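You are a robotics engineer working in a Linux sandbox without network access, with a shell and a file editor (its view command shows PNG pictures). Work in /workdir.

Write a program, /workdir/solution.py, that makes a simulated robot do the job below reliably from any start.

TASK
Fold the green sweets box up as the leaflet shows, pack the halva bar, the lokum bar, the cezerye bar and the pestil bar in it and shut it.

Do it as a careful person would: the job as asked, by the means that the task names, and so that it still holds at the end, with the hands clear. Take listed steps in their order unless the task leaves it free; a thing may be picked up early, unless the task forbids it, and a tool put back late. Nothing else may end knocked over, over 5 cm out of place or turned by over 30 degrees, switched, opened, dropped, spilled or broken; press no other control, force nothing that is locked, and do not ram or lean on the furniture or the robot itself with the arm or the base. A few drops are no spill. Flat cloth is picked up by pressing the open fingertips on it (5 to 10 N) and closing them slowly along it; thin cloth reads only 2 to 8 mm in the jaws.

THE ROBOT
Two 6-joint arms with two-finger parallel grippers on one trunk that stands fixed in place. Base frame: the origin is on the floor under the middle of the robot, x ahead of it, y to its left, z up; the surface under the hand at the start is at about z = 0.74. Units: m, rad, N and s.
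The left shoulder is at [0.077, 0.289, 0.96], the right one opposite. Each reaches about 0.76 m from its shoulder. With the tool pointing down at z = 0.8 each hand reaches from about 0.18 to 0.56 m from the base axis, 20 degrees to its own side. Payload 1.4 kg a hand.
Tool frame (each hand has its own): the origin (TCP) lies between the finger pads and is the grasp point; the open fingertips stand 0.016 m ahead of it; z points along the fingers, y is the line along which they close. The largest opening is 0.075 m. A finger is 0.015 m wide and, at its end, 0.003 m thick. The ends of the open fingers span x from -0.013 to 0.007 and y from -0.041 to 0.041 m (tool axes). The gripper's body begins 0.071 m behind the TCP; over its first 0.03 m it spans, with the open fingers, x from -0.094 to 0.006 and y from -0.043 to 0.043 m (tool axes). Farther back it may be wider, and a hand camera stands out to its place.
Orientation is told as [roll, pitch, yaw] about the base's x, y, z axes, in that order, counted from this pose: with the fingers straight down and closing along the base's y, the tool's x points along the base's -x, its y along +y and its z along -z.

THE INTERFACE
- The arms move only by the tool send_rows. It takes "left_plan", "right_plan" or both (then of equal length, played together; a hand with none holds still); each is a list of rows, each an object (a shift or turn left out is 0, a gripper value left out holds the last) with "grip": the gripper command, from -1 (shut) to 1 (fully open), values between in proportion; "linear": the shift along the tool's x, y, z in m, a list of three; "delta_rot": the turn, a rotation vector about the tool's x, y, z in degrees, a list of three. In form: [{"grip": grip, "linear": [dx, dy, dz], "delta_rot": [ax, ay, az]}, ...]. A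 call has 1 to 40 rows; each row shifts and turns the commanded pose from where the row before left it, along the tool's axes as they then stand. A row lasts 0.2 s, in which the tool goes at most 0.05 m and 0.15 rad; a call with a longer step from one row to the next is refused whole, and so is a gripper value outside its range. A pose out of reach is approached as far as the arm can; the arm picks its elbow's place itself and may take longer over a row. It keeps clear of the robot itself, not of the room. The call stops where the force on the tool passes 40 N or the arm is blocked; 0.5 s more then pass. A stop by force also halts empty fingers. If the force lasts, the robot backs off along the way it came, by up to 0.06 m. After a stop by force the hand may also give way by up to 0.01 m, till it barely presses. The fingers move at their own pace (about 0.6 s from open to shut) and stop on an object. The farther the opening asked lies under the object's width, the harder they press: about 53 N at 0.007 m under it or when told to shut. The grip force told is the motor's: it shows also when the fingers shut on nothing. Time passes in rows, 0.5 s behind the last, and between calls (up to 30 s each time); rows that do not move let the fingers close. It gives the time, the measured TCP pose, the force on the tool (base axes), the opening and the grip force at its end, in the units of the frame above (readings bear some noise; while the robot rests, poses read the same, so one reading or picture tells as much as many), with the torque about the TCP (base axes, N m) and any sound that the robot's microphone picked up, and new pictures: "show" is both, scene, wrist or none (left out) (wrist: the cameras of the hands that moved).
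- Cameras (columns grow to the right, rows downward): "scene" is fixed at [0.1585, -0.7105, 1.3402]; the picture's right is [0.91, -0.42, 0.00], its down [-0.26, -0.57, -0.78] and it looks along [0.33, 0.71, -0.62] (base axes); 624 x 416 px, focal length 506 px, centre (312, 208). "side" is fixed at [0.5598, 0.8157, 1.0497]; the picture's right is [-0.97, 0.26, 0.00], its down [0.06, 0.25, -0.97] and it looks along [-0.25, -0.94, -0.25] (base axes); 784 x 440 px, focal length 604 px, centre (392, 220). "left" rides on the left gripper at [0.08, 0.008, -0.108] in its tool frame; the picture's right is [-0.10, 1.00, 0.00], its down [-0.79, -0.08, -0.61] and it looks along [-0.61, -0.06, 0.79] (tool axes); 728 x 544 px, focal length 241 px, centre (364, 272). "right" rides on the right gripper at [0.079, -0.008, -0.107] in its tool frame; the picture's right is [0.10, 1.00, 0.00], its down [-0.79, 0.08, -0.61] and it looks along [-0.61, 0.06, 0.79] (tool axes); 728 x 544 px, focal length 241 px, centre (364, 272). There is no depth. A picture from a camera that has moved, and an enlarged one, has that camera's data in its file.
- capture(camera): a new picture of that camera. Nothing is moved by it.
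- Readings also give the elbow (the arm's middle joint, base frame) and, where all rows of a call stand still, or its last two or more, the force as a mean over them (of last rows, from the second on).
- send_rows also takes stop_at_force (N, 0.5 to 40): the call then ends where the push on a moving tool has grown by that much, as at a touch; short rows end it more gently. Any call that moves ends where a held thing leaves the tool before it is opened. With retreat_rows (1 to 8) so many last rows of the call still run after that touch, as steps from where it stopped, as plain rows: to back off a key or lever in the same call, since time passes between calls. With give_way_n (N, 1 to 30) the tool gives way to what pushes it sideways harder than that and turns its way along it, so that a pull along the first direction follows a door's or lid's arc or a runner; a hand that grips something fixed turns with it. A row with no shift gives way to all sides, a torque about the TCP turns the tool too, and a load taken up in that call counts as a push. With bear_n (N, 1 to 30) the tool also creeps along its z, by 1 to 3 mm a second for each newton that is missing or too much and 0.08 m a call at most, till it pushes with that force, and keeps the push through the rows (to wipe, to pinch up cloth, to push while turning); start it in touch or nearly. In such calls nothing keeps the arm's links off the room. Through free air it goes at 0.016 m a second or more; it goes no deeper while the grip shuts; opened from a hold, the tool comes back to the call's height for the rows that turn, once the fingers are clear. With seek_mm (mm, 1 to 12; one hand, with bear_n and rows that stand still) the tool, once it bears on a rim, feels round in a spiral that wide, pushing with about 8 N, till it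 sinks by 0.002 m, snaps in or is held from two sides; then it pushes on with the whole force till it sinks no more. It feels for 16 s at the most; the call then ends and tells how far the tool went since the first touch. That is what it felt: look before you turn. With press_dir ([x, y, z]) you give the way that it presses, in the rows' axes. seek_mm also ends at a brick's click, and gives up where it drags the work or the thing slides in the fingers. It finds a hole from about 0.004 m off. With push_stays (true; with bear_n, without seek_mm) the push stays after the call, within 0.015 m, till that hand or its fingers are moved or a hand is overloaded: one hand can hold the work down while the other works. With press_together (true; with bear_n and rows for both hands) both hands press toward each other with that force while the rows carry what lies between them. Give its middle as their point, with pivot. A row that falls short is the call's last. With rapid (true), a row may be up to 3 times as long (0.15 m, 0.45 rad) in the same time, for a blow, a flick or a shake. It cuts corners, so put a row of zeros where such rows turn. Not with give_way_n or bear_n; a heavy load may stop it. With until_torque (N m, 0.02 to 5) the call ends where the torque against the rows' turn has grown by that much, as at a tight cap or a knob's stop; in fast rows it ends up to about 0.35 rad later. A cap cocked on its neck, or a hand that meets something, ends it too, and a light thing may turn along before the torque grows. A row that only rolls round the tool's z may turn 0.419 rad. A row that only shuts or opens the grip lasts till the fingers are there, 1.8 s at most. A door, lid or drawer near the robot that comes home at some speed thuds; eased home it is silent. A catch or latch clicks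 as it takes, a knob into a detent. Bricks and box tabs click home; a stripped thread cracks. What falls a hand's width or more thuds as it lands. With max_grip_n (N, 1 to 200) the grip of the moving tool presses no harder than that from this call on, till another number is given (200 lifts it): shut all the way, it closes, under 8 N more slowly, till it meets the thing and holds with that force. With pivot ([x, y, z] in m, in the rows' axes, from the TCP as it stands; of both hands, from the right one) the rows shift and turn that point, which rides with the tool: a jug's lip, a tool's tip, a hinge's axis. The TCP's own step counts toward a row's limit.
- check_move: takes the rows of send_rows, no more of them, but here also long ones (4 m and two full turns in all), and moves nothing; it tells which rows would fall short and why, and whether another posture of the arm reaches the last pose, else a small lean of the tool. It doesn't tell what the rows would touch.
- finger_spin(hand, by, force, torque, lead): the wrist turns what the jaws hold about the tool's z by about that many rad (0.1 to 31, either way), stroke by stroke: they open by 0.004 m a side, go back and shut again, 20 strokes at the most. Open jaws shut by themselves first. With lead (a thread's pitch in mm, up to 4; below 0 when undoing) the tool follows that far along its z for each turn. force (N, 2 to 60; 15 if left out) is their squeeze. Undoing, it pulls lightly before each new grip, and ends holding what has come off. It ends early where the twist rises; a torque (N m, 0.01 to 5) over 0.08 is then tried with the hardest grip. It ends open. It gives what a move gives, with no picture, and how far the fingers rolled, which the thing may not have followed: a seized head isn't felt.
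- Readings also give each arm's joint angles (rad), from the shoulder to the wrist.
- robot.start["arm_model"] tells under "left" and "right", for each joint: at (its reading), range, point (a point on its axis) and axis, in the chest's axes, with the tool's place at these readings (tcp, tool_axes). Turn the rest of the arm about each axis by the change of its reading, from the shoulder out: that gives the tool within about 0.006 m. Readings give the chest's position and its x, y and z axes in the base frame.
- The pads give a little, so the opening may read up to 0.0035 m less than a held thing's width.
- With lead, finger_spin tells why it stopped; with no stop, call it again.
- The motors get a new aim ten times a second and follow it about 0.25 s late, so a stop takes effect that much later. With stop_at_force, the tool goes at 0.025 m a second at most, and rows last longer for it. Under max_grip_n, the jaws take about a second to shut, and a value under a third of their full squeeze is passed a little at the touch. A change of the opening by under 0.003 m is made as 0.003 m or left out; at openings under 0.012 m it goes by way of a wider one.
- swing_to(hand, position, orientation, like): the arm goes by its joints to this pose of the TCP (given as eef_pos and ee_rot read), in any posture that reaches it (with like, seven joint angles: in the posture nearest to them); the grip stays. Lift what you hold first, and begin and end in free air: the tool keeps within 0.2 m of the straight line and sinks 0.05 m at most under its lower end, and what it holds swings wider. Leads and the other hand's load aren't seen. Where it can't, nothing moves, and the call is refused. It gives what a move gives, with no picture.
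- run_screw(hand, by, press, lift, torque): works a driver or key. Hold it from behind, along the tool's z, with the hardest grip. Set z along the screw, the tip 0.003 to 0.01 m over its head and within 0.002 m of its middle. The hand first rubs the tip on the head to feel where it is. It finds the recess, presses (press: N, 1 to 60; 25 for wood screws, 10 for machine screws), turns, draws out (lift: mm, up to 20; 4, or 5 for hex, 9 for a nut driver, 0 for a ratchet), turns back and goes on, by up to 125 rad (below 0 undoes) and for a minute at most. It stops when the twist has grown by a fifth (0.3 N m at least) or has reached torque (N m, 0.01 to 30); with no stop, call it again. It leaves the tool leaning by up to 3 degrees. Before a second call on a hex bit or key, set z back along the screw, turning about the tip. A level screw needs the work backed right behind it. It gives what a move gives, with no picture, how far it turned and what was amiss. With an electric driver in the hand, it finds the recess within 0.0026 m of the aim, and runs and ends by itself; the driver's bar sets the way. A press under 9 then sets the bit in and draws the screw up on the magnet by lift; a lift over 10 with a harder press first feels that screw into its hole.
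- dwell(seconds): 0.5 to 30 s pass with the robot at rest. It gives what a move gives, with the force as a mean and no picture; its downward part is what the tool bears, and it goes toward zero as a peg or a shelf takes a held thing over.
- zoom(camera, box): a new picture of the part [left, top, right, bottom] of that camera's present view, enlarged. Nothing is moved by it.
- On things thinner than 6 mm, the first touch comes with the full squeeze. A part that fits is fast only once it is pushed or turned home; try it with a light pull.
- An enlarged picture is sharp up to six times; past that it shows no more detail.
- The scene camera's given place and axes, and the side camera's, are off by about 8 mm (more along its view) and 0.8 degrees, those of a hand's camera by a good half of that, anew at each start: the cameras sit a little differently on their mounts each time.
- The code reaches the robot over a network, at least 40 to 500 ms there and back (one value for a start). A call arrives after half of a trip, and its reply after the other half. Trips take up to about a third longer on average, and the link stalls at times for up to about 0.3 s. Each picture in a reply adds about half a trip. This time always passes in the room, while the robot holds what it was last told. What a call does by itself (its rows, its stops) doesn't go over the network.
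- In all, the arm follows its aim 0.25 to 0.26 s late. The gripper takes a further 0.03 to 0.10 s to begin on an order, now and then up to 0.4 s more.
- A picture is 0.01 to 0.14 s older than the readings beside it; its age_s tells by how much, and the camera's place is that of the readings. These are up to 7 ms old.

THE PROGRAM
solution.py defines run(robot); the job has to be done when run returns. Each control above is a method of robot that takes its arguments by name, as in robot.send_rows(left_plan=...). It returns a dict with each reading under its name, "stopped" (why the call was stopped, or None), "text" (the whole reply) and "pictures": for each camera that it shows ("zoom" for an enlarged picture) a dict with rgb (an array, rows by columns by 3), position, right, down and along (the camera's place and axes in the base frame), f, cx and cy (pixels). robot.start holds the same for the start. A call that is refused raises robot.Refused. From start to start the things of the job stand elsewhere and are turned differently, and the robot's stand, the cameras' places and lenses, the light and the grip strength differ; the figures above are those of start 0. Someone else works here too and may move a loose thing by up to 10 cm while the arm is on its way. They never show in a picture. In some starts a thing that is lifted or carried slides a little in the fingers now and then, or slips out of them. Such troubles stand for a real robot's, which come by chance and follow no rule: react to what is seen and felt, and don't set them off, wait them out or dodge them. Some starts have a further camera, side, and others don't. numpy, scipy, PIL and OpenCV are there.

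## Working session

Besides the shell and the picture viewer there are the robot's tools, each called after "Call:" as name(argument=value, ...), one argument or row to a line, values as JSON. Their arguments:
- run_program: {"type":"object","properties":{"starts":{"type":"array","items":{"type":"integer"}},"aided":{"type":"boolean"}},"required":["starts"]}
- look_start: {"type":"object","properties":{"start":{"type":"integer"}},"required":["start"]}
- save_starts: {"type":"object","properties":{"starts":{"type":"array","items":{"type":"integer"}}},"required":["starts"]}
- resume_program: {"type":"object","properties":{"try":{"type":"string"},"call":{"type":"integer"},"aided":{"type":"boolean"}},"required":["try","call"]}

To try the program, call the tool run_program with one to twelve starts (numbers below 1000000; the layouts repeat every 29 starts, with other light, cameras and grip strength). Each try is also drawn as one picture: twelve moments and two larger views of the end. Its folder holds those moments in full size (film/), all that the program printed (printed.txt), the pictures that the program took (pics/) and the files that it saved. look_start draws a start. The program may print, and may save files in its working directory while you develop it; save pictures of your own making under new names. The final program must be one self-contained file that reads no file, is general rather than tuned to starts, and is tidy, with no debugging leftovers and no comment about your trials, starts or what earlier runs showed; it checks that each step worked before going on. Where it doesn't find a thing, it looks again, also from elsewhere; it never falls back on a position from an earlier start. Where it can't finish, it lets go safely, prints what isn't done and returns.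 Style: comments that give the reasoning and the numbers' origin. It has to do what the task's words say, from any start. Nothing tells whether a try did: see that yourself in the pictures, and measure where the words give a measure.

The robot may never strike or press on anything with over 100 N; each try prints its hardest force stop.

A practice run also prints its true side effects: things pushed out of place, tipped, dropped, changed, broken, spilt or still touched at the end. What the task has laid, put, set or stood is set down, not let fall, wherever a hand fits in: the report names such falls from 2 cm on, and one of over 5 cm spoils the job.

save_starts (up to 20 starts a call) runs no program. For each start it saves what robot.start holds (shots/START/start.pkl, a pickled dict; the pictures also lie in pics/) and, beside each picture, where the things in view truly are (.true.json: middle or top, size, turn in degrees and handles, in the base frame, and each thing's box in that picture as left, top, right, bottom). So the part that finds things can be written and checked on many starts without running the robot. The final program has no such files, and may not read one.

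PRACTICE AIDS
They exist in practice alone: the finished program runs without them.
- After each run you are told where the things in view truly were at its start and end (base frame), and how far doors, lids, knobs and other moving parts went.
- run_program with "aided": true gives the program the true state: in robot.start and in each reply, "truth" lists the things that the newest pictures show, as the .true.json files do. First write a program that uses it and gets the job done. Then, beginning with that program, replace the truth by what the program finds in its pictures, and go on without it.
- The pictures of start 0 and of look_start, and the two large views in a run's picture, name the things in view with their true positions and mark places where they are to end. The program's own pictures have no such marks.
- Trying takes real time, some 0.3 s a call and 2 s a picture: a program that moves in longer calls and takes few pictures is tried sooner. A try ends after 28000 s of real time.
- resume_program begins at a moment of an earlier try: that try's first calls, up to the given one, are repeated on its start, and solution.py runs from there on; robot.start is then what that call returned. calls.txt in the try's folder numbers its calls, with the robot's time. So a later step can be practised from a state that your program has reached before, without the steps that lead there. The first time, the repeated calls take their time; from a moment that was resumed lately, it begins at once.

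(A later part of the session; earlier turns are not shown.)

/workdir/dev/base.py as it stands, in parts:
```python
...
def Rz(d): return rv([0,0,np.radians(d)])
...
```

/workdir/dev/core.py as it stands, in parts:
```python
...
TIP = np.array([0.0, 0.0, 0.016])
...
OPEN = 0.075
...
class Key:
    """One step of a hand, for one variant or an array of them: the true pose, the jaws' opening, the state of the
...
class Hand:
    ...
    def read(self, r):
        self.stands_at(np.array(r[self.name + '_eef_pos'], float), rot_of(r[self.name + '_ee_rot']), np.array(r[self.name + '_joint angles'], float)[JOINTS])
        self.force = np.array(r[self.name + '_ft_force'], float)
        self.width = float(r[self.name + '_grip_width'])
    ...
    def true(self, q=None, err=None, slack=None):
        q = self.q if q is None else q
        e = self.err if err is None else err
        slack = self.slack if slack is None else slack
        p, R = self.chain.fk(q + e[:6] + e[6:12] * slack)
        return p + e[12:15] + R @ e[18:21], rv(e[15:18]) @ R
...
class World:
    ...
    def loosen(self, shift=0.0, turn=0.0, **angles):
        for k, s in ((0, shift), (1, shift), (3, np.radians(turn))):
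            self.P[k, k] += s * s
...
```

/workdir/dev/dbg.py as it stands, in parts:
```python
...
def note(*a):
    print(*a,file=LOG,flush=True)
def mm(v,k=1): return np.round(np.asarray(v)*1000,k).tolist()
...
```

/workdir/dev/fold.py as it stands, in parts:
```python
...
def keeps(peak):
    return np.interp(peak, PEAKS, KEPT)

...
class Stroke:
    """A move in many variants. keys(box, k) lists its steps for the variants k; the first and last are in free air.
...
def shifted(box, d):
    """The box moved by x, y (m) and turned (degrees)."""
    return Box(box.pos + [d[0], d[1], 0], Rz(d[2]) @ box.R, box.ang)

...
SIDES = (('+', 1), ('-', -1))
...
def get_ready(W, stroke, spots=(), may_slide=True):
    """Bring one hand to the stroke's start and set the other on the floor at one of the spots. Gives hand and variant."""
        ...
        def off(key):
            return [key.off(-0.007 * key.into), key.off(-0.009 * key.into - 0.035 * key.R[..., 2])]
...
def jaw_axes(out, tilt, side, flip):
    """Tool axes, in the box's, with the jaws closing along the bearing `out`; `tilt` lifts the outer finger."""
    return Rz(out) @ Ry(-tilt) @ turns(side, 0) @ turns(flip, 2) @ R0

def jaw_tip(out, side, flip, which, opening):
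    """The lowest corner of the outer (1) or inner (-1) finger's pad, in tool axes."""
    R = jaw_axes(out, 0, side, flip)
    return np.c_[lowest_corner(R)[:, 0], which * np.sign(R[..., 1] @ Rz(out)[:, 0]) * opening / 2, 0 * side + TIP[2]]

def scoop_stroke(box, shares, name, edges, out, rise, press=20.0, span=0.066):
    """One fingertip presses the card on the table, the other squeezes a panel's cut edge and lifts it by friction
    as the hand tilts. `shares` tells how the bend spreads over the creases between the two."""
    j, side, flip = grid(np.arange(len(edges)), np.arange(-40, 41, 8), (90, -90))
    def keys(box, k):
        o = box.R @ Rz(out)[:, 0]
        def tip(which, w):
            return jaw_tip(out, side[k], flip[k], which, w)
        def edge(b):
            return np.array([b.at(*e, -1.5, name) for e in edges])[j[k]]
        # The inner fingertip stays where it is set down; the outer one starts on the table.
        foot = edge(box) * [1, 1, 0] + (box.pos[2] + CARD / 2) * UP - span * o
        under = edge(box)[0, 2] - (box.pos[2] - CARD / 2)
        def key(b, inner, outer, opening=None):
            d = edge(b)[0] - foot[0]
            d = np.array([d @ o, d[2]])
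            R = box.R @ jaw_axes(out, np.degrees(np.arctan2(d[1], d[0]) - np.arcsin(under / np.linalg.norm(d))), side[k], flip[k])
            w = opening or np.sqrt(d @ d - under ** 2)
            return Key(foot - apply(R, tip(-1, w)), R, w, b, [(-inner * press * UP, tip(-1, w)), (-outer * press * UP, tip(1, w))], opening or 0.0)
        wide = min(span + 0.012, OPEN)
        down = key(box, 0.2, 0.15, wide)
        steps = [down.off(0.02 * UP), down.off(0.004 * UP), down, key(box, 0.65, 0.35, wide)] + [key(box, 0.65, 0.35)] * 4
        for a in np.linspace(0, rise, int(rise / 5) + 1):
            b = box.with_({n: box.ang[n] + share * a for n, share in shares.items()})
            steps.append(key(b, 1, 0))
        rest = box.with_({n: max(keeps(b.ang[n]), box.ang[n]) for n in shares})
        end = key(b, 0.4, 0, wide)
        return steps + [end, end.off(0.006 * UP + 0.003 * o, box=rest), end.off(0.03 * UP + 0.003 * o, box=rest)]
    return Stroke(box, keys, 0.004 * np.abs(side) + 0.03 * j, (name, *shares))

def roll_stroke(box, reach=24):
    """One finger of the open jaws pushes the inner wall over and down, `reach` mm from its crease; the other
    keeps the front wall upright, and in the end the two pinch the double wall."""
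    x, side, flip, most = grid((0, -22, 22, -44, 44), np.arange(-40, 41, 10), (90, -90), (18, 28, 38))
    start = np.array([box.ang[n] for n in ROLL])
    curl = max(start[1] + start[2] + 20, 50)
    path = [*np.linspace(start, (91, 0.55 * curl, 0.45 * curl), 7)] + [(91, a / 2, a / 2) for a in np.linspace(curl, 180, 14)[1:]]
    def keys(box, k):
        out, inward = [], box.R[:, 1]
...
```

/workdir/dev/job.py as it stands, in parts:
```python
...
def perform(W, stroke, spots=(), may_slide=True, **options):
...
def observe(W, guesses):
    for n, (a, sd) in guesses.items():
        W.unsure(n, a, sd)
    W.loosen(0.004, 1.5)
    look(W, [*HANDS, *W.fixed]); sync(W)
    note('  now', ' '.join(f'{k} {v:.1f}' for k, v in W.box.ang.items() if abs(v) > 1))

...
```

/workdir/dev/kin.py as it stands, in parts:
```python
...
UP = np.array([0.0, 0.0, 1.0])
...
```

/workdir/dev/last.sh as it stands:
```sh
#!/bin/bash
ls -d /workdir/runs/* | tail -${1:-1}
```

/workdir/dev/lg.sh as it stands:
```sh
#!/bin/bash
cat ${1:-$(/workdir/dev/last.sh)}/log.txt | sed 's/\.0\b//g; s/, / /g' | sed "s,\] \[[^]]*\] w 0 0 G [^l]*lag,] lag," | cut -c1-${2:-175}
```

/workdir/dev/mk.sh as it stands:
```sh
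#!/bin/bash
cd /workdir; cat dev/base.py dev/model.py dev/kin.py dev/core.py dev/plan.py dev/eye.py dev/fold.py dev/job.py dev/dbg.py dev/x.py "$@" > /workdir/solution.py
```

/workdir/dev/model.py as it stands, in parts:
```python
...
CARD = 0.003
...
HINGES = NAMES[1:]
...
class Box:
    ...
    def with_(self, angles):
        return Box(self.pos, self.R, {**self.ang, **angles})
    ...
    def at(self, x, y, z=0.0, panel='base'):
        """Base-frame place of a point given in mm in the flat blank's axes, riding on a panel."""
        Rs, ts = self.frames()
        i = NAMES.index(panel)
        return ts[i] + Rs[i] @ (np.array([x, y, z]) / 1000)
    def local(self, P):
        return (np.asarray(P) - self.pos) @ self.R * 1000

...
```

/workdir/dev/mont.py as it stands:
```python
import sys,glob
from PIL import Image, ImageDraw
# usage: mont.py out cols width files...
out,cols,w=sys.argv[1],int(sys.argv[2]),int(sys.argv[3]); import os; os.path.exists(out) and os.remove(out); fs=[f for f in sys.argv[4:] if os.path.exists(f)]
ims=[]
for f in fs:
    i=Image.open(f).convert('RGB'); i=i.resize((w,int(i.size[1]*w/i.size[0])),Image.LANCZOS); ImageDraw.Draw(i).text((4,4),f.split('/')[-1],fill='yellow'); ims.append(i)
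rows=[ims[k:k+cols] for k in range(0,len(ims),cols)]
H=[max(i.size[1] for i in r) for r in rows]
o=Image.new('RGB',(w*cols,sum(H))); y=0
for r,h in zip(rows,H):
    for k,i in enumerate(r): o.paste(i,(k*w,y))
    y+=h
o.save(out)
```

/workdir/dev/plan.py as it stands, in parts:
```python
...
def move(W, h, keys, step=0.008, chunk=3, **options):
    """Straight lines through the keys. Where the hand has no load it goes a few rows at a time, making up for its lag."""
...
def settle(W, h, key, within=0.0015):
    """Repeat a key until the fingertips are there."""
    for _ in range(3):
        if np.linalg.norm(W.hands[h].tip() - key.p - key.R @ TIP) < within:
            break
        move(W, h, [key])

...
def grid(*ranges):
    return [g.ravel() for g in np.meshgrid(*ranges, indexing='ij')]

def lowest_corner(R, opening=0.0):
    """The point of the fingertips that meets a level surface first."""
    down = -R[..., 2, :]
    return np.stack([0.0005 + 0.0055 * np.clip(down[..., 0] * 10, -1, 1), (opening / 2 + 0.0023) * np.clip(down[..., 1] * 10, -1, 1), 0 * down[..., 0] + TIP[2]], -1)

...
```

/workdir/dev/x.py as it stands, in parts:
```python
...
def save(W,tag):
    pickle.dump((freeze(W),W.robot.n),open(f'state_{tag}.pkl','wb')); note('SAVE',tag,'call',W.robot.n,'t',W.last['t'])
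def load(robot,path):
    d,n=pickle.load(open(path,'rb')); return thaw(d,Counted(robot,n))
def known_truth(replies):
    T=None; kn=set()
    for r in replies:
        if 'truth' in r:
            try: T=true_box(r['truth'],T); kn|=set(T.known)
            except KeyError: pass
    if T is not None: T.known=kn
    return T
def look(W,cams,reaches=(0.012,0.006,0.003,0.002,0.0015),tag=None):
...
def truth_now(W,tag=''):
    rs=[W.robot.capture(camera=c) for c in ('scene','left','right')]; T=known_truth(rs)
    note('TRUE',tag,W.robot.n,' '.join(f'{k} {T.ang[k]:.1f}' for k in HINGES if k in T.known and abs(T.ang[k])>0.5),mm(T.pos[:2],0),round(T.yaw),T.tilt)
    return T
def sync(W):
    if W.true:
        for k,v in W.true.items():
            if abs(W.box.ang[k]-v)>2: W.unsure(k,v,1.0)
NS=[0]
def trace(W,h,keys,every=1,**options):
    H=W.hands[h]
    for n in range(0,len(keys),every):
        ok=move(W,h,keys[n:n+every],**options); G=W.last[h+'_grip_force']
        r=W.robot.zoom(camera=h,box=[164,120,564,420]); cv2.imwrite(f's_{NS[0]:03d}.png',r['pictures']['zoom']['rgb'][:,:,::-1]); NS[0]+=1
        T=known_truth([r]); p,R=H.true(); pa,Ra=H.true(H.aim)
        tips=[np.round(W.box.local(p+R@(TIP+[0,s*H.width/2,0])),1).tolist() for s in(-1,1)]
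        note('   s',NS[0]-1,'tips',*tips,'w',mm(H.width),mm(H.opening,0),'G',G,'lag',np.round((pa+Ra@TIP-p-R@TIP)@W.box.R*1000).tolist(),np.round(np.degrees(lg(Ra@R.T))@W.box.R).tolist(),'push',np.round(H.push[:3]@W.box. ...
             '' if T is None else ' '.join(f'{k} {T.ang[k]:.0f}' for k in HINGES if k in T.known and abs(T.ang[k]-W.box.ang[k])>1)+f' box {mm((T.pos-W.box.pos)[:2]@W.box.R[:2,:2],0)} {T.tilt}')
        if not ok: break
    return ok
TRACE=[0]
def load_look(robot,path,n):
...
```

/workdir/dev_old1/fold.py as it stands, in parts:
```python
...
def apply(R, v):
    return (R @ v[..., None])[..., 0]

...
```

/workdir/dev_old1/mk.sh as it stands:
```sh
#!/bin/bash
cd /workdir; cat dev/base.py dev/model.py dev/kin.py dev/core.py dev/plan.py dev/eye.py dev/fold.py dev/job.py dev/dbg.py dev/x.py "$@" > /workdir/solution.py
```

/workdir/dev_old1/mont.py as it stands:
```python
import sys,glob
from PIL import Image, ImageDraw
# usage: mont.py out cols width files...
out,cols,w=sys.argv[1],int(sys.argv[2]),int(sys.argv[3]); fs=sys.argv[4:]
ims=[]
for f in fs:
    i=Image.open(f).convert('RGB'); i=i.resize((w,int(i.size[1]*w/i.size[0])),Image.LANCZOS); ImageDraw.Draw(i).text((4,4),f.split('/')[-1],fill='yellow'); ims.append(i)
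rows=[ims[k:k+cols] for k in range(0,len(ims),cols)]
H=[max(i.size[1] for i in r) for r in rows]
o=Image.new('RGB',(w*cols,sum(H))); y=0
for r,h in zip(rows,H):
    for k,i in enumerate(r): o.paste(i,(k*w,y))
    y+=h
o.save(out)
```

Call:
resume_program(
  try="043_start20",
  call=376,
  aided=true,
)

```text
start 20: the program ran to its end; ended at 509 s after 47 calls; force stops 0; side effects: none; picture: runs/044_start20/film.png
truly, at the start (base frame, m): green sweets box middle [0.354, -0.071, 0.741], turned 0.0 degrees; halva bar middle [0.273, 0.258, 0.749], turned -1.0 degrees; green sweets box inside top [0.354, -0.069, 0.743], turned 0.0 degrees; lokum bar middle [0.446, 0.293, 0.749], turned 77.0 degrees; cezerye bar middle [0.25, -0.302, 0.749], turned -4.0 degrees; pestil bar middle [0.401, -0.289, 0.749], turned -174.0 degrees; green sweets box inner wall middle [0.354, -0.212, 0.741], turned to 0.0 degrees (shut 90.0, open 0.0); green sweets box wall top middle [0.354, -0.186, 0.741], turned to -0.0 degrees (shut 90.0, open 0.0); green sweets box front wall middle [0.354, -0.16, 0.741], turned to -0.0 degrees (shut 90.0, open 0.0); green sweets box left front ear middle [0.235, -0.163, 0.741], turned to -0.0 degrees (shut 90.0, open 0.0); green sweets box left lid wing middle [0.245, 0.105, 0.741], turned to 0.0 degrees (shut 90.0, open 0.0); green sweets box left back ear middle [0.235, 0.018, 0.741], turned to 0.0 degrees (shut 90.0, open 0.0); green sweets box lid middle [0.354, 0.102, 0.741], turned to -0.0 degrees (shut 90.0, open 0.0); green sweets box back wall middle [0.354, 0.018, 0.741], turned to -0.0 degrees (shut 90.0, open 0.0); green sweets box right front ear middle [0.473, -0.163, 0.741], turned to -0.0 degrees (shut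 90.0, open 0.0); green sweets box left side middle [0.235, -0.071, 0.741], turned to 0.0 degrees (shut 90.0, open 0.0)
truly, at the end (base frame, m): green sweets box middle [0.392, -0.07, 0.742], turned -16.0 degrees; halva bar middle [0.273, 0.258, 0.749], turned -1.0 degrees; green sweets box inside top [0.393, -0.068, 0.743], turned -16.0 degrees; lokum bar middle [0.446, 0.293, 0.749], turned 77.0 degrees; cezerye bar middle [0.25, -0.302, 0.749], turned -4.0 degrees; pestil bar middle [0.401, -0.289, 0.749], turned -174.0 degrees; green sweets box wall top middle [0.361, -0.18, 0.742], turned to 0.9 degrees (shut 90.0, open 0.0); green sweets box inner wall middle [0.354, -0.205, 0.742], turned to -0.9 degrees (shut 90.0, open 0.0); green sweets box left back ear middle [0.333, 0.019, 0.771], turned to 76.6 degrees (shut 90.0, open 0.0); green sweets box front wall middle [0.368, -0.155, 0.742], turned to -0.0 degrees (shut 90.0, open 0.0); green sweets box right front ear middle [0.45, -0.158, 0.773], turned to 77.6 degrees (shut 90.0, open 0.0); green sweets box left front ear middle [0.298, -0.115, 0.772], turned to 77.8 degrees (shut 90.0, open 0.0); green sweets box left lid wing middle [0.336, 0.13, 0.742], turned to 0.3 degrees (shut 90.0, open 0.0); green sweets box back wall middle [0.417, 0.016, 0.742], turned to -0.0 degrees (shut 90.0, open 0.0); green sweets box left side middle [0.292, -0.041, 0.763], turned to 69.3 degrees (shut 90.0, open 0.0); green sweets box lid middle [0.44, 0.097, 0.741], turned to 0.0 degrees (shut 90.0, open 0.0)
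truly, parts that move: green sweets box inner wall turns from 90 (shut) to 0 (open) degrees: 0 at the start, -0.9 to 0 on the way, -0.9 at the end; green sweets box wall top turns from 90 (shut) to 0 (open) degrees: -0 at the start, -0 to 0.9 on the way, 0.9 at the end; green sweets box front wall turns from 90 (shut) to 0 (open) degrees: -0 at the start, -0 to 0.3 on the way, -0 at the end; green sweets box left front ear turns from 90 (shut) to 0 (open) degrees: -0 at the start, -1.3 to 140.4 on the way, 77.8 at the end; green sweets box left lid wing turns from 90 (shut) to 0 (open) degrees: 0 at the start, 0 to 0.3 on the way, 0.3 at the end; green sweets box left back ear turns from 90 (shut) to 0 (open) degrees: 0 at the start, -1.3 to 138.2 on the way, 76.6 at the end; green sweets box lid turns from 90 (shut) to 0 (open) degrees: -0 at the start, -0 to 0.1 on the way, 0 at the end; green sweets box back wall turns from 90 (shut) to 0 (open) degrees: -0 at the start, -0.2 to 0.1 on the way, -0 at the end
```

```bash
cd /workdir; dev/lg.sh | sed 's/side[+-] [0-9.]* //g; s/[fb]ear[+-] [0-9.]* //g'
```

```text
SCOOP inner
READY right 14 1.02
look 381 right (146 165) off [4 -3 0] 0 
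look 387 left right scene side (767 927) off [3 -1 1] 0 
  now bear- 77.1
SCOOP inner
READY right 14 1.02
look 392 right (139 161) off [3 -1 1] 0 
look 398 left right scene side (753 914) off [3 -2 1] 0 
  now bear- 77.4
SCOOP inner
READY right 14 1.02
look 403 right (138 162) off [3 -2 1] 0 inner 1/-1
look 409 left right scene side (759 911) off [3 -2 1] 0 
  now bear- 77.6
SCOOP inner
READY right 14 1.02
look 414 right (136 161) off [3 -2 1] 0 
look 420 left right scene side (750 904) off [3 -1 1] 0 
  now bear- 77.9
Traceback (most recent call last):
  File "solution.py" line 1391 in run
    try: run2(robot)
  File "solution.py" line 1406 in run2
    scoop(W,{'top':0.55,'inner':0.45},'inner',[(x,-159.9) for x in (0,15,-15)],-90); save(W,'scoopf'); truth_now(W)
  File "solution.py" line 1270 in scoop
    raise Trouble('would not lift')
<run_path>.Trouble: would not lift
```

```bash
cd /workdir; cat > dev/e27.py <<'E'
def run2(robot):
    W=load(robot,'/workdir/runs/043_start20/state_ears-.pkl'); TRACE[0]=1
    perform(W, scoop_stroke(W.box,{'top':0.55,'inner':0.45},'inner',[(x,-159.9) for x in (0,15,-15)],-90, 36), max_grip_n=10)
E
dev/mk.sh dev/e27.py
```

```text
(no output)
```

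Call:
resume_program(
  try="043_start20",
  call=376,
  aided=true,
)

```text
start 20: the program ran to its end; ended at 487 s after 45 calls; force stops 0; side effects: none; picture: runs/045_start20/film.png
truly, at the start (base frame, m): green sweets box middle [0.354, -0.071, 0.741], turned 0.0 degrees; halva bar middle [0.273, 0.258, 0.749], turned -1.0 degrees; green sweets box inside top [0.354, -0.069, 0.743], turned 0.0 degrees; lokum bar middle [0.446, 0.293, 0.749], turned 77.0 degrees; cezerye bar middle [0.25, -0.302, 0.749], turned -4.0 degrees; pestil bar middle [0.401, -0.289, 0.749], turned -174.0 degrees; green sweets box inner wall middle [0.354, -0.212, 0.741], turned to 0.0 degrees (shut 90.0, open 0.0); green sweets box wall top middle [0.354, -0.186, 0.741], turned to -0.0 degrees (shut 90.0, open 0.0); green sweets box front wall middle [0.354, -0.16, 0.741], turned to -0.0 degrees (shut 90.0, open 0.0); green sweets box left front ear middle [0.235, -0.163, 0.741], turned to -0.0 degrees (shut 90.0, open 0.0); green sweets box left lid wing middle [0.245, 0.105, 0.741], turned to 0.0 degrees (shut 90.0, open 0.0); green sweets box left back ear middle [0.235, 0.018, 0.741], turned to 0.0 degrees (shut 90.0, open 0.0); green sweets box lid middle [0.354, 0.102, 0.741], turned to -0.0 degrees (shut 90.0, open 0.0); green sweets box back wall middle [0.354, 0.018, 0.741], turned to -0.0 degrees (shut 90.0, open 0.0); green sweets box right front ear middle [0.473, -0.163, 0.741], turned to -0.0 degrees (shut 90.0, open 0.0); green sweets box left side middle [0.235, -0.071, 0.741], turned to 0.0 degrees (shut 90.0, open 0.0)
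truly, at the end (base frame, m): green sweets box middle [0.395, -0.062, 0.742], turned -16.0 degrees; halva bar middle [0.273, 0.258, 0.749], turned -1.0 degrees; green sweets box inside top [0.395, -0.06, 0.743], turned -16.0 degrees; lokum bar middle [0.446, 0.293, 0.749], turned 77.0 degrees; cezerye bar middle [0.25, -0.302, 0.749], turned -4.0 degrees; pestil bar middle [0.401, -0.289, 0.749], turned -174.0 degrees; green sweets box left back ear middle [0.336, 0.027, 0.771], turned to 76.5 degrees (shut 90.0, open 0.0); green sweets box wall top middle [0.363, -0.172, 0.742], turned to 2.3 degrees (shut 90.0, open 0.0); green sweets box inner wall middle [0.356, -0.197, 0.742], turned to -1.2 degrees (shut 90.0, open 0.0); green sweets box front wall middle [0.37, -0.147, 0.742], turned to -0.0 degrees (shut 90.0, open 0.0); green sweets box right front ear middle [0.452, -0.15, 0.773], turned to 77.6 degrees (shut 90.0, open 0.0); green sweets box left front ear middle [0.3, -0.107, 0.772], turned to 77.8 degrees (shut 90.0, open 0.0); green sweets box left lid wing middle [0.339, 0.138, 0.742], turned to 0.3 degrees (shut 90.0, open 0.0); green sweets box back wall middle [0.419, 0.024, 0.742], turned to 0.0 degrees (shut 90.0, open 0.0); green sweets box left side middle [0.294, -0.033, 0.763], turned to 69.3 degrees (shut 90.0, open 0.0); green sweets box lid middle [0.443, 0.105, 0.741], turned to 0.0 degrees (shut 90.0, open 0.0)
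truly, parts that move: green sweets box inner wall turns from 90 (shut) to 0 (open) degrees: 0 at the start, -1.2 to 14 on the way, -1.2 at the end; green sweets box wall top turns from 90 (shut) to 0 (open) degrees: -0 at the start, -0 to 15.1 on the way, 2.3 at the end; green sweets box front wall turns from 90 (shut) to 0 (open) degrees: -0 at the start, -0.1 to 0.2 on the way, -0 at the end; green sweets box left front ear turns from 90 (shut) to 0 (open) degrees: -0 at the start, -0 to 78 on the way, 77.8 at the end; green sweets box left lid wing turns from 90 (shut) to 0 (open) degrees: 0 at the start, 0 to 0.3 on the way, 0.3 at the end; green sweets box left back ear turns from 90 (shut) to 0 (open) degrees: 0 at the start, 0 to 76.7 on the way, 76.5 at the end; green sweets box lid turns from 90 (shut) to 0 (open) degrees: -0 at the start, -0 to -0 on the way, 0 at the end; green sweets box back wall turns from 90 (shut) to 0 (open) degrees: -0 at the start, -0 to -0 on the way, 0 at the end
```

```bash
cd /workdir; dev/lg.sh | sed 's/side[+-] [0-9.]* //g; s/[fb]ear[+-] [0-9.]* //g'; cd $(dev/last.sh); python3 /workdir/dev/mont.py /tmp/m.png 3 440 s_003.png s_005.png s_007.png s_009.png s_011.png s_013.png
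```

```text
READY right 14 1.02
look 381 right (141 164) off [4 -3 0] 0 
   s 0 tips [5 -167.3 20.2] [4.9 -92.8 23.8] w 74.6 75 G 0.1 lag [1 -1 -1] [-0 0 -0] push [0 0 0] F [-3 -4 4]  box [-5 2] 0
   s 1 tips [3.9 -168.6 1.5] [3.7 -94.1 4.6] w 74.6 75 G 0 lag [2 -0 2] [0 -0 -0] push [0 0 0] F [-0 -1 -2]  box [-5 2] 0
   s 2 tips [2.3 -171.3 -0.4] [2.2 -96.9 2.2] w 74.4 75 G 0 lag [4 3 1] [1 -1 -0] push [0 0 -7] F [1 -1 -13]  box [-5 2] 0
   s 3 tips [-0.1 -173.7 -1.8] [-0.2 -99.5 0.2] w 74.2 75 G 0.1 lag [6 5 2] [1 -1 -0] push [0 0 -20] F [-0 -3 -23]  box [-5 2] 0
   s 4 tips [0.4 -164.2 -1.6] [0.3 -101.6 -0.1] w 62.6 0 G 10.7 lag [5 6 2] [1 -2 -0] push [0 0 -20] F [3 4 -23]  box [-5 -2] 0
   s 5 tips [0.3 -164.4 -1.4] [0.2 -101.8 -0.1] w 62.6 0 G 10.5 lag [6 6 2] [1 -2 -0] push [0 0 -20] F [2 4 -22]  box [-5 -2] 0
   s 6 tips [0.3 -164.4 -1.5] [0.3 -101.8 -0.2] w 62.6 0 G 10.1 lag [5 6 3] [1 -2 -0] push [0 0 -20] F [3 4 -22]  box [-5 -2] 0
   s 7 tips [0.2 -164.3 -1.4] [0.2 -101.8 -0.1] w 62.6 0 G 10.3 lag [6 6 2] [1 -2 -0] push [0 0 -20] F [1 3 -22]  box [-5 -2] 0
   s 8 tips [-0.5 -165.5 -1.4] [-0.6 -102.9 -0.3] w 62.6 0 G 10.4 lag [7 7 3] [2 -2 -0] push [0 0 -20] F [2 2 -20]  box [-5 -2] 0
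   s 9 tips [0.4 -165.9 2.3] [0.5 -103.5 0.1] w 62.5 0 G 10.1 lag [6 7 3] [1 -2 -0] push [0 0 -20] F [2 3 -21] top 3 inner 2 box [-5 -2] 0
   s 10 tips [0.6 -164.8 6.5] [0.7 -102.8 0.5] w 62.3 0 G 8.8 lag [5 7 2] [1 -1 0] push [0 0 -20] F [2 3 -21] top 5 inner 5 box [-5 -2] 0
   s 11 tips [0.9 -163.1 10.6] [1 -102.1 0.8] w 61.8 0 G 7.3 lag [5 6 2] [1 -1 0] push [0 0 -20] F [1 4 -20] top 8 inner 7 box [-5 -2] 0
   s 12 tips [1.1 -161.1 14.3] [1.1 -103.3 0.9] w 59.3 0 G 9.4 lag [5 7 2] [2 -1 0] push [0 0 -20] F [1 3 -22] top 10 inner 10 box [-5 -2] 0
   s 13 tips [0.8 -159.5 17.5] [0.8 -102.9 1] w 59 0 G 7.3 lag [5 7 2] [1 -2 0] push [0 0 -20] F [2 5 -21] top 13 inner 12 box [-5 -2] 0
   s 14 tips [0.6 -157.3 20.9] [0.6 -104.6 1.4] w 56.2 0 G 7.3 lag [5 7 2] [2 -1 0] push [0 0 -20] F [-0 2 -21] top 15 inner 14 box [-5 -2] 0
   s 15 tips [0.8 -138.9 14.5] [0.6 -108.7 1.6] w 32.8 0 G 0.1 lag [5 1 7] [1 -1 0] push [0 0 -20] F [1 0 -18] top 2 inner -1 box [-5 -1] 0
   s 16 tips [2.6 -174.9 34.8] [1.5 -107.9 2.4] w 74.5 75 G 0.1 lag [4 14 -2] [4 -0 -1] push [0 0 -8] F [-2 -3 -6] top 2 inner -1 box [-5 -2] 0
   s 17 tips [4 -172.5 40.6] [3.2 -104.1 10] w 75 75 G 0 lag [2 8 -2] [2 -0 -0] push [0 0 0] F [-3 -4 3] top 2 inner -1 box [-5 -2] 0
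   s 18 tips [4.5 -166.4 61.9] [4.5 -97.1 33.4] w 75 75 G 0.1 lag [1 0 -0] [-0 0 -0] push [0 0 0] F [0 -0 3] top 2 inner -1 box [-5 -2] 0
```

View /tmp/m.png

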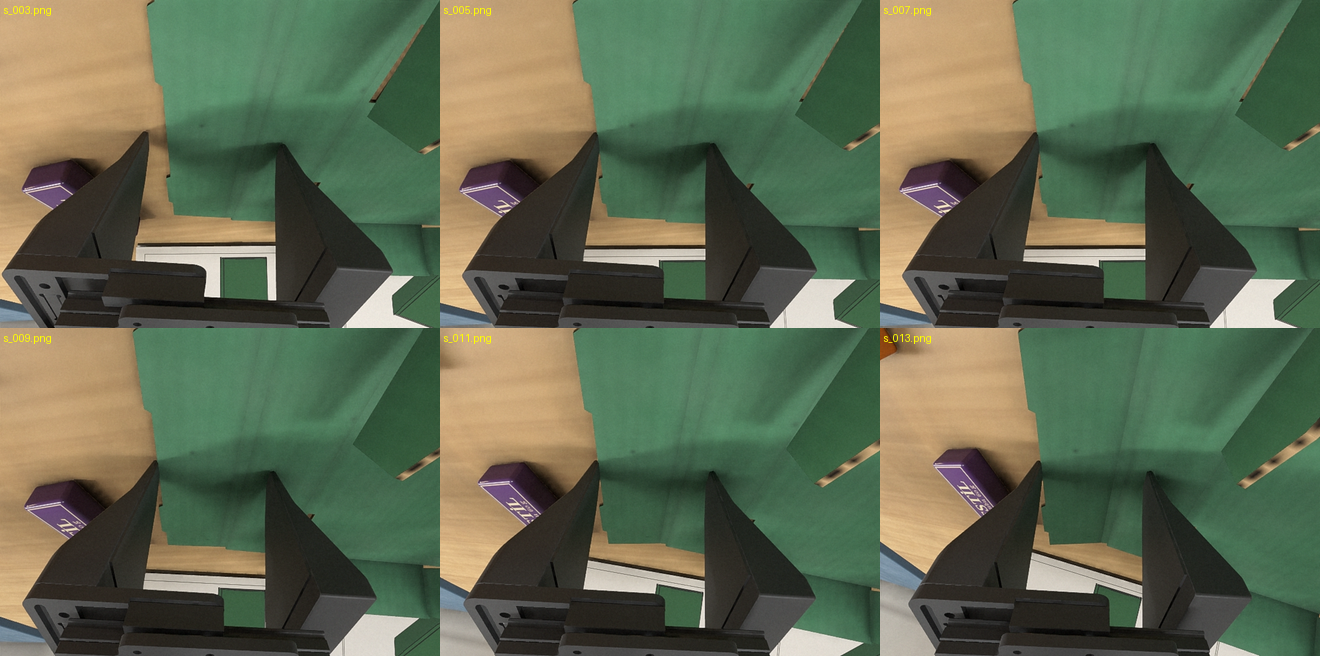

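```bash
cd /workdir; python3 - <<'E'
s=open('dev/fold.py').read()
a=s.index('def scoop_stroke'); b=s.index('def roll_stroke')
s=s[:a]+'''def scoop_stroke(box, shares, name, edges, out, rise, press=20.0, span=0.073):
    """One fingertip presses the card on the table, the other squeezes a panel's cut edge and lifts it by friction
    as the hand tilts. `shares` tells how the bend spreads over the creases between the two."""
    j, side, flip = grid(np.arange(len(edges)), np.arange(-40, 41, 8), (90, -90))
    def keys(first, k):
        o = first.R @ Rz(out)[:, 0]
        box = shifted(first, (*(-0.004 * o[:2]), 0))
        def tip(which, w):
            return jaw_tip(out, side[k], flip[k], which, w)
        def edge(b):
            return np.array([b.at(*e, -1.5, name) for e in edges])[j[k]]
        def seat(shift, lift, force):
            R = box.R @ jaw_axes(out, -5, side[k], flip[k])
            p = edge(box) * [1, 1, 0] + (box.pos[2] - CARD / 2 + lift) * UP + shift * o
            return Key(p - apply(R, tip(1, OPEN)), R, OPEN, first, [(-force * UP, tip(1, OPEN))])
        # The outer fingertip is set on the table and nudges the blank, so that it lies fully against the edge.
        steps = [seat(0.011, 0.02, 0), seat(0.011, 0.003, 0), seat(0.011, 0, 4), seat(0, 0, 4)]
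        foot = edge(box) * [1, 1, 0] + (box.pos[2] + CARD / 2) * UP - span * o
        under = edge(box)[0, 2] - (box.pos[2] - CARD / 2)
        def key(b, inner, outer, opening=None):
            d = edge(b)[0] - foot[0]
            d = np.array([d @ o, d[2]])
            R = box.R @ jaw_axes(out, np.degrees(np.arctan2(d[1], d[0]) - np.arcsin(under / np.linalg.norm(d))), side[k], flip[k])
            w = opening or np.sqrt(d @ d - under ** 2)
            return Key(foot - apply(R, tip(-1, w)), R, w, b, [(-inner * press * UP, tip(-1, w)), (-outer * press * UP, tip(1, w))], opening or 0.0)
        steps += [key(box, 0.65, 0.35, OPEN)] + [key(box, 0.65, 0.35)] * 3
        for a in np.linspace(0, rise, int(rise / 6) + 1):
            b = box.with_({n: box.ang[n] + share * a for n, share in shares.items()})
            steps.append(key(b, 1, 0))
        rest = box.with_({n: max(keeps(b.ang[n]), box.ang[n]) for n in shares})
        end = key(b, 0.4, 0, OPEN)
        return steps + [end, end.off(0.006 * UP + 0.003 * o, box=rest), end.off(0.03 * UP + 0.003 * o, box=rest)]
    return Stroke(box, keys, 0.004 * np.abs(side) + 0.03 * j, (name, *shares))

'''+s[b:]
open('dev/fold.py','w').write(s)
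s=open('dev/x.py').read()
s=s.replace("""        note('   s',NS[0]-1,'tips'""","""        if BRIEF[0]:
            note(' s',NS[0]-1,*[t[1:] if BRIEF[0]=='y' else t[::2] for t in np.round(tips).tolist()],'w',mm(H.width),round(G),'lag',np.round((pa+Ra@TIP-p-R@TIP)@W.box.R*1000).tolist(),'P',np.round(H.push[:3]@W.box.R).tolist(),
             '' if T is None else ' '.join(f'{k} {T.ang[k]:.0f}' for k in HINGES if k in T.known and abs(T.ang[k]-W.box.ang[k])>2)+f' {mm((T.pos-W.box.pos)[:2]@W.box.R[:2,:2],0)} {T.tilt}')
        else: note('   s',NS[0]-1,'tips'""").replace("TRACE=[0]","TRACE=[0]; BRIEF=[0]")
open('dev/x.py','w').write(s)
E
cat > dev/e27.py <<'E'
def run2(robot):
    W=load(robot,'/workdir/runs/043_start20/state_ears-.pkl'); TRACE[0]=1; BRIEF[0]='y'
    perform(W, scoop_stroke(W.box,{'top':0.55,'inner':0.45},'inner',[(x,-159.9) for x in (0,15,-15)],-90, 60), max_grip_n=10)
    observe(W,{'top':(10,6),'inner':(8,6)}); save(W,'scoopf'); truth_now(W)
E
dev/mk.sh dev/e27.py
```

```text
(no output)
```

Call:
resume_program(
  try="043_start20",
  call=376,
  aided=true,
)

```text
start 20: the program ran to its end; ended at 495 s after 58 calls; force stops 0; side effects: none; picture: runs/046_start20/film.png
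truly, at the start (base frame, m): green sweets box middle [0.354, -0.071, 0.741], turned 0.0 degrees; halva bar middle [0.273, 0.258, 0.749], turned -1.0 degrees; green sweets box inside top [0.354, -0.069, 0.743], turned 0.0 degrees; lokum bar middle [0.446, 0.293, 0.749], turned 77.0 degrees; cezerye bar middle [0.25, -0.302, 0.749], turned -4.0 degrees; pestil bar middle [0.401, -0.289, 0.749], turned -174.0 degrees; green sweets box inner wall middle [0.354, -0.212, 0.741], turned to 0.0 degrees (shut 90.0, open 0.0); green sweets box wall top middle [0.354, -0.186, 0.741], turned to -0.0 degrees (shut 90.0, open 0.0); green sweets box front wall middle [0.354, -0.16, 0.741], turned to -0.0 degrees (shut 90.0, open 0.0); green sweets box left front ear middle [0.235, -0.163, 0.741], turned to -0.0 degrees (shut 90.0, open 0.0); green sweets box left lid wing middle [0.245, 0.105, 0.741], turned to 0.0 degrees (shut 90.0, open 0.0); green sweets box left back ear middle [0.235, 0.018, 0.741], turned to 0.0 degrees (shut 90.0, open 0.0); green sweets box lid middle [0.354, 0.102, 0.741], turned to -0.0 degrees (shut 90.0, open 0.0); green sweets box back wall middle [0.354, 0.018, 0.741], turned to -0.0 degrees (shut 90.0, open 0.0); green sweets box right front ear middle [0.473, -0.163, 0.741], turned to -0.0 degrees (shut 90.0, open 0.0); green sweets box left side middle [0.235, -0.071, 0.741], turned to 0.0 degrees (shut 90.0, open 0.0)
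truly, at the end (base frame, m): green sweets box middle [0.394, -0.064, 0.742], turned -16.0 degrees; halva bar middle [0.273, 0.258, 0.749], turned -1.0 degrees; green sweets box inside top [0.395, -0.062, 0.743], turned -16.0 degrees; lokum bar middle [0.446, 0.293, 0.749], turned 77.0 degrees; cezerye bar middle [0.25, -0.302, 0.749], turned -4.0 degrees; pestil bar middle [0.401, -0.289, 0.749], turned -174.0 degrees; green sweets box left back ear middle [0.335, 0.025, 0.771], turned to 76.6 degrees (shut 90.0, open 0.0); green sweets box wall top middle [0.362, -0.175, 0.742], turned to 0.2 degrees (shut 90.0, open 0.0); green sweets box front wall middle [0.37, -0.15, 0.741], turned to -0.0 degrees (shut 90.0, open 0.0); green sweets box inner wall middle [0.355, -0.199, 0.742], turned to -0.0 degrees (shut 90.0, open 0.0); green sweets box right front ear middle [0.452, -0.153, 0.773], turned to 77.5 degrees (shut 90.0, open 0.0); green sweets box left front ear middle [0.3, -0.109, 0.772], turned to 77.7 degrees (shut 90.0, open 0.0); green sweets box left lid wing middle [0.338, 0.135, 0.742], turned to 0.3 degrees (shut 90.0, open 0.0); green sweets box back wall middle [0.419, 0.022, 0.742], turned to -0.0 degrees (shut 90.0, open 0.0); green sweets box left side middle [0.294, -0.035, 0.763], turned to 69.3 degrees (shut 90.0, open 0.0); green sweets box lid middle [0.442, 0.102, 0.741], turned to 0.0 degrees (shut 90.0, open 0.0)
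truly, parts that move: green sweets box inner wall turns from 90 (shut) to 0 (open) degrees: 0 at the start, 0 to 11.1 on the way, -0 at the end; green sweets box wall top turns from 90 (shut) to 0 (open) degrees: -0 at the start, -0 to 12.1 on the way, 0.2 at the end; green sweets box front wall turns from 90 (shut) to 0 (open) degrees: -0 at the start, -0 to 0.2 on the way, -0 at the end; green sweets box left front ear turns from 90 (shut) to 0 (open) degrees: -0 at the start, -0 to 78 on the way, 77.7 at the end; green sweets box left lid wing turns from 90 (shut) to 0 (open) degrees: 0 at the start, 0 to 0.3 on the way, 0.3 at the end; green sweets box left back ear turns from 90 (shut) to 0 (open) degrees: 0 at the start, 0 to 76.7 on the way, 76.6 at the end; green sweets box lid turns from 90 (shut) to 0 (open) degrees: -0 at the start, -0 to -0 on the way, 0 at the end; green sweets box back wall turns from 90 (shut) to 0 (open) degrees: -0 at the start, -0 to -0 on the way, -0 at the end
```

```bash
cd /workdir; dev/lg.sh | sed 's/side[+-] [0-9.]* //g; s/[fb]ear[+-] [0-9.]* //g'
```

```text
READY right 14 1.01
look 381 right (151 181) off [4 -3 0] 0 
 s 0 [-167 18] [-93 25] w 74.6 0 lag [4 1 2] P [0 0 0]  [-4 2] 0
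 s 1 [-168 2] [-93 8] w 74.6 0 lag [1 1 1] P [0 0 0]  [-4 2] 0
 s 2 [-168 -0] [-94 6] w 74.6 0 lag [3 1 1] P [0 0 -4]  [-4 2] 0
 s 3 [-168 -0] [-93 3] w 74.8 0 lag [3 12 2] P [0 0 -4]  [-4 2] 0
 s 4 [-170 -1] [-96 -0] w 74.3 0 lag [3 12 2] P [0 0 -20]  [-4 2] 0
 s 5 [-162 -1] [-96 0] w 65.6 14 lag [3 9 2] P [0 0 -20]  [-5 0] 0
 s 6 [-162 -0] [-96 0] w 65.6 14 lag [3 9 2] P [0 0 -20]  [-5 0] 0
 s 7 [-161 -0] [-96 0] w 65.6 13 lag [3 9 2] P [0 0 -20]  [-5 0] 0
 s 8 [-163 -0] [-97 -0] w 65.5 13 lag [4 11 2] P [0 0 -20]  [-5 0] 0
 s 9 [-162 4] [-97 0] w 65.4 13 lag [3 10 2] P [0 0 -20] top 4 inner 3 [-5 0] 0
 s 10 [-160 8] [-96 0] w 65 11 lag [3 9 2] P [0 0 -20] top 6 inner 6 [-5 0] 0
 s 11 [-159 13] [-95 1] w 64.7 9 lag [3 9 2] P [0 0 -20] top 9 inner 8 [-5 0] 0
 s 12 [-157 17] [-94 1] w 64.2 6 lag [3 8 2] P [0 0 -20] top 12 inner 11 [-5 0] 0
 s 13 [-141 16] [-96 2] w 47 0 lag [2 2 4] P [0 0 -20]  [-5 0] 0
 s 14 [-119 8] [-100 2] w 20 0 lag [1 -6 10] P [0 0 -20]  [-4 -3] 0
 s 15 [-103 2] [-103 2] w 0 30 lag [1 -11 15] P [0 0 -20]  [-4 -6] 0
 s 16 [-102 2] [-102 2] w 0 30 lag [1 -10 17] P [0 0 -20]  [-4 -6] 0
 s 17 [-101 2] [-101 2] w 0 30 lag [2 -9 18] P [0 0 -20]  [-4 -6] 0
 s 18 [-100 2] [-100 2] w 0 30 lag [3 -8 20] P [0 0 -20]  [-4 -6] 0
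 s 19 [-157 50] [-100 3] w 74.4 0 lag [1 17 -2] P [0 0 -8]  [-4 -6] 0
 s 20 [-156 54] [-97 8] w 75 0 lag [0 11 -1] P [0 0 0]  [-5 -5] 0
 s 21 [-146 76] [-85 32] w 75 0 lag [-0 0 0] P [0 0 0]  [-5 -5] 0
look 428 left right scene side (738 879) off [3 -1 0] 0 
  now inner 1.2 bear- 77
SAVE scoopf call 431 t 494.6
TRUE  434 [394 -64] -16 0
```

```bash
cd /workdir; python3 - <<'E'
s=open('dev/fold.py').read()
a=s.index('def scoop_stroke'); b=s.index('def roll_stroke')
s=s[:a]+'''def scoop_stroke(box, shares, name, edges, out, rise, press=20.0, span=0.066, outer=0.35, roll=0, sides=np.arange(-40, 41, 8), step=5):
    """One fingertip presses the card on the table, the other squeezes a panel's cut edge and lifts it by friction
    as the hand tilts. `shares` tells how the bend spreads over the creases between the two."""
    j, side, flip, sense = grid(np.arange(len(edges)), sides, (90, -90), (1, -1) if roll else (1,))
    if roll:
        side = side * 0 + sense * roll / 2
    def keys(box, k):
        o = box.R @ Rz(out)[:, 0]
        def edge(b):
            return np.array([b.at(*e, -1.5, name) for e in edges])[j[k]]
        # The inner fingertip stays where it is set down; the outer one starts on the table.
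        foot = edge(box) * [1, 1, 0] + (box.pos[2] + CARD / 2) * UP - span * o
        under = edge(box)[0, 2] - (box.pos[2] - CARD / 2)
        def key(b, inner, outer, opening=None, u=0):
            lean = side[k] - u * sense[k] * roll
            def tip(which, w):
                return jaw_tip(out, lean, flip[k], which, w)
            d = edge(b)[0] - foot[0]
            d = np.array([d @ o, d[2]])
            R = box.R @ jaw_axes(out, np.degrees(np.arctan2(d[1], d[0]) - np.arcsin(under / np.linalg.norm(d))), lean, flip[k])
            w = opening or np.sqrt(d @ d - under ** 2)
            shift = apply(R, tip(-1, w) - jaw_tip(out, side[k], flip[k], -1, w)) * [1, 1, 0]
            return Key(foot + shift - apply(R, tip(-1, w)), R, w, b, [(-inner * press * UP, tip(-1, w)), (-outer * press * UP, tip(1, w))], opening or 0.0)
        wide = min(span + 0.012, OPEN)
        down = key(box, 0.2, 0.15, wide)
        steps = [down.off(0.02 * UP), down.off(0.004 * UP), down, key(box, 1 - outer, outer, wide)] + [key(box, 1 - outer, outer)] * 4
        for a in np.linspace(0, rise, int(rise / step) + 1):
            b = box.with_({n: box.ang[n] + share * a for n, share in shares.items()})
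            steps.append(key(b, 1, 0, u=np.clip((a - 6) / 14, 0, 1)))
        rest = box.with_({n: max(keeps(b.ang[n]), box.ang[n]) for n in shares})
        end = key(b, 0.4, 0, wide, 1)
        return steps + [end, end.off(0.006 * UP + 0.003 * o, box=rest), end.off(0.03 * UP + 0.003 * o, box=rest)]
    return Stroke(box, keys, 0.004 * np.abs(side) + 0.03 * j, (name, *shares))

'''+s[b:]
open('dev/fold.py','w').write(s)
E
cat > dev/e27.py <<'E'
def try_scoop(W,shares,name,edges,out,rise,mode,squeeze=10,**kw):
    st=scoop_stroke(W.box,shares,name,edges,out,rise,**kw)
    h,i=get_ready(W,st); W.loosen(0.002,1); look(W,[h]); sync(W); H=W.hands[h]
    ks=st.steps(W.box,i); move(W,h,ks[:2]); settle(W,h,ks[1]); move(W,h,ks[2:8],max_grip_n=squeeze); w=H.width; out=[f'w0 {mm(w)} G{W.last[h+"_grip_force"]:.0f} z',*[W.box.local(H.tip(lowest_corner(H.true()[1])*[1,0,1]+[0,s*w/2,0]))[2].round(1) for s in(-1,1)]]
    lift=ks[8:-3]
    for n,k in enumerate(lift):
        if mode=='fix': k.ask=w-0.003
        if mode=='slide': k.ask=w-0.003*(n+1)
    for n in range(0,len(lift),3):
        move(W,h,lift[n:n+3],max_grip_n=squeeze if mode=='force' else 200)
        T=known_truth([W.robot.zoom(camera=h,box=[164,120,564,420])]); out.append(f'| {mm(H.width)} G{W.last[h+"_grip_force"]:.0f} '+'+'.join(f'{T.ang[k]:.0f}' for k in shares if T and k in T.known))
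    move(W,h,ks[-3:],max_grip_n=200)
    observe(W,{n:(W.box.ang[n],6) for n in shares}); note('RES',name,mode,squeeze,kw,*out,'set',*[round(W.box.ang[n]) for n in shares])
    return sum(W.box.ang[n] for n in shares)
FRONT={'top':0.55,'inner':0.45},'inner',[(x,-159.9) for x in (0,15,-15)],-90,55
def run2(robot):
    W=load(robot,'/workdir/runs/043_start20/state_ears-.pkl')
    for mode,sq,kw in (('fix',10,dict(span=0.062,press=25,outer=0.5)),('force',7,dict(span=0.066,press=20,outer=0.5)),('slide',10,dict(span=0.07,press=14,outer=0.5)),('force',10,dict(press=20,outer=0.5,roll=50,sides=[0])),('force',16,dict(press=30,outer=0.5))):
        if try_scoop(W,*FRONT,mode,sq,**kw)>5: break
E
dev/mk.sh dev/e27.py
```

```text
(no output)
```

Call:
resume_program(
  try="043_start20",
  call=376,
  aided=true,
)

```text
start 20: the program ran to its end; ended at 478 s after 24 calls; force stops 0; side effects: none; picture: runs/047_start20/film.png
truly, at the start (base frame, m): green sweets box middle [0.354, -0.071, 0.741], turned 0.0 degrees; halva bar middle [0.273, 0.258, 0.749], turned -1.0 degrees; green sweets box inside top [0.354, -0.069, 0.743], turned 0.0 degrees; lokum bar middle [0.446, 0.293, 0.749], turned 77.0 degrees; cezerye bar middle [0.25, -0.302, 0.749], turned -4.0 degrees; pestil bar middle [0.401, -0.289, 0.749], turned -174.0 degrees; green sweets box inner wall middle [0.354, -0.212, 0.741], turned to 0.0 degrees (shut 90.0, open 0.0); green sweets box wall top middle [0.354, -0.186, 0.741], turned to -0.0 degrees (shut 90.0, open 0.0); green sweets box front wall middle [0.354, -0.16, 0.741], turned to -0.0 degrees (shut 90.0, open 0.0); green sweets box left front ear middle [0.235, -0.163, 0.741], turned to -0.0 degrees (shut 90.0, open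 0.0); green sweets box left lid wing middle [0.245, 0.105, 0.741], turned to 0.0 degrees (shut 90.0, open 0.0); green sweets box left back ear middle [0.235, 0.018, 0.741], turned to 0.0 degrees (shut 90.0, open 0.0); green sweets box lid middle [0.354, 0.102, 0.741], turned to -0.0 degrees (shut 90.0, open 0.0); green sweets box back wall middle [0.354, 0.018, 0.741], turned to -0.0 degrees (shut 90.0, open 0.0); green sweets box right front ear middle [0.473, -0.163, 0.741], turned to -0.0 degrees (shut 90.0, open 0.0); green sweets box left side middle [0.235, -0.071, 0.741], turned to 0.0 degrees (shut 90.0, open 0.0)
truly, at the end (base frame, m): green sweets box middle [0.395, -0.061, 0.742], turned -16.0 degrees; halva bar middle [0.273, 0.258, 0.749], turned -1.0 degrees; green sweets box inside top [0.395, -0.059, 0.743], turned -16.0 degrees; lokum bar middle [0.446, 0.293, 0.749], turned 77.0 degrees; cezerye bar middle [0.25, -0.302, 0.749], turned -4.0 degrees; pestil bar middle [0.401, -0.289, 0.749], turned -174.0 degrees; green sweets box left back ear middle [0.336, 0.028, 0.771], turned to 76.7 degrees (shut 90.0, open 0.0); green sweets box wall top middle [0.363, -0.172, 0.742], turned to 6.6 degrees (shut 90.0, open 0.0); green sweets box inner wall middle [0.356, -0.196, 0.744], turned to -1.3 degrees (shut 90.0, open 0.0); green sweets box front wall middle [0.37, -0.147, 0.742], turned to -0.0 degrees (shut 90.0, open 0.0); green sweets box right front ear middle [0.452, -0.15, 0.773], turned to 77.7 degrees (shut 90.0, open 0.0); green sweets box left front ear middle [0.3, -0.106, 0.772], turned to 77.9 degrees (shut 90.0, open 0.0); green sweets box left lid wing middle [0.338, 0.138, 0.742], turned to 0.3 degrees (shut 90.0, open 0.0); green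 sweets box back wall middle [0.419, 0.025, 0.742], turned to -0.0 degrees (shut 90.0, open 0.0); green sweets box left side middle [0.294, -0.032, 0.763], turned to 69.3 degrees (shut 90.0, open 0.0); green sweets box lid middle [0.442, 0.105, 0.741], turned to 0.0 degrees (shut 90.0, open 0.0)
truly, parts that move: green sweets box inner wall turns from 90 (shut) to 0 (open) degrees: 0 at the start, -1.3 to 14.5 on the way, -1.3 at the end; green sweets box wall top turns from 90 (shut) to 0 (open) degrees: -0 at the start, -0 to 22.7 on the way, 6.6 at the end; green sweets box front wall turns from 90 (shut) to 0 (open) degrees: -0 at the start, -0.1 to 0.2 on the way, -0 at the end; green sweets box left front ear turns from 90 (shut) to 0 (open) degrees: -0 at the start, -0 to 78 on the way, 77.9 at the end; green sweets box left lid wing turns from 90 (shut) to 0 (open) degrees: 0 at the start, 0 to 0.3 on the way, 0.3 at the end; green sweets box left back ear turns from 90 (shut) to 0 (open) degrees: 0 at the start, 0 to 76.7 on the way, 76.7 at the end; green sweets box lid turns from 90 (shut) to 0 (open) degrees: -0 at the start, -0 to -0 on the way, 0 at the end; green sweets box back wall turns from 90 (shut) to 0 (open) degrees: -0 at the start, -0 to -0 on the way, -0 at the end
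```

```bash
cd /workdir; dev/lg.sh $(dev/last.sh) 300 | grep -v '^look\|now'
```

```text
READY right 14 1.01
RES inner fix 10 {'span': 0.062 'press': 25 'outer': 0.5} w0 57 G19 z -4.6 -3.2 | 56.8 G15 5+5 | 55.8 G9 12+11 | 54.6 G3 23+14 | 52.2 G0 7+-1 set 7 -1
```

```bash
cd /workdir; python3 - <<'E'
s=open('dev/e27.py').read()
s=s[:s.index('def run2')]+'''def run2(robot):
    W=load(robot,'/workdir/runs/043_start20/state_ears-.pkl')
    for mode,sq,kw in (('force',18,dict(press=26,outer=0.5)),('force',24,dict(press=30,outer=0.5))):
        if try_scoop(W,*FRONT,mode,sq,**kw)>5: break
    save(W,'scoopf')
    try_scoop(W,{'flap':1},'flap',[(x,271) for x in (0,30,-30,55,-55)],90,45,'force',18,press=26,outer=0.5)
    for t,s in SIDES:
        try_scoop(W,{'wing'+t:1},'wing'+t,[(s*129.1,y) for y in (185,170,200)],90-90*s,45,'force',18+3*s,press=26+3*s,outer=0.5)
'''
open('dev/e27.py','w').write(s)
E
dev/mk.sh dev/e27.py
```

```text
(no output)
```

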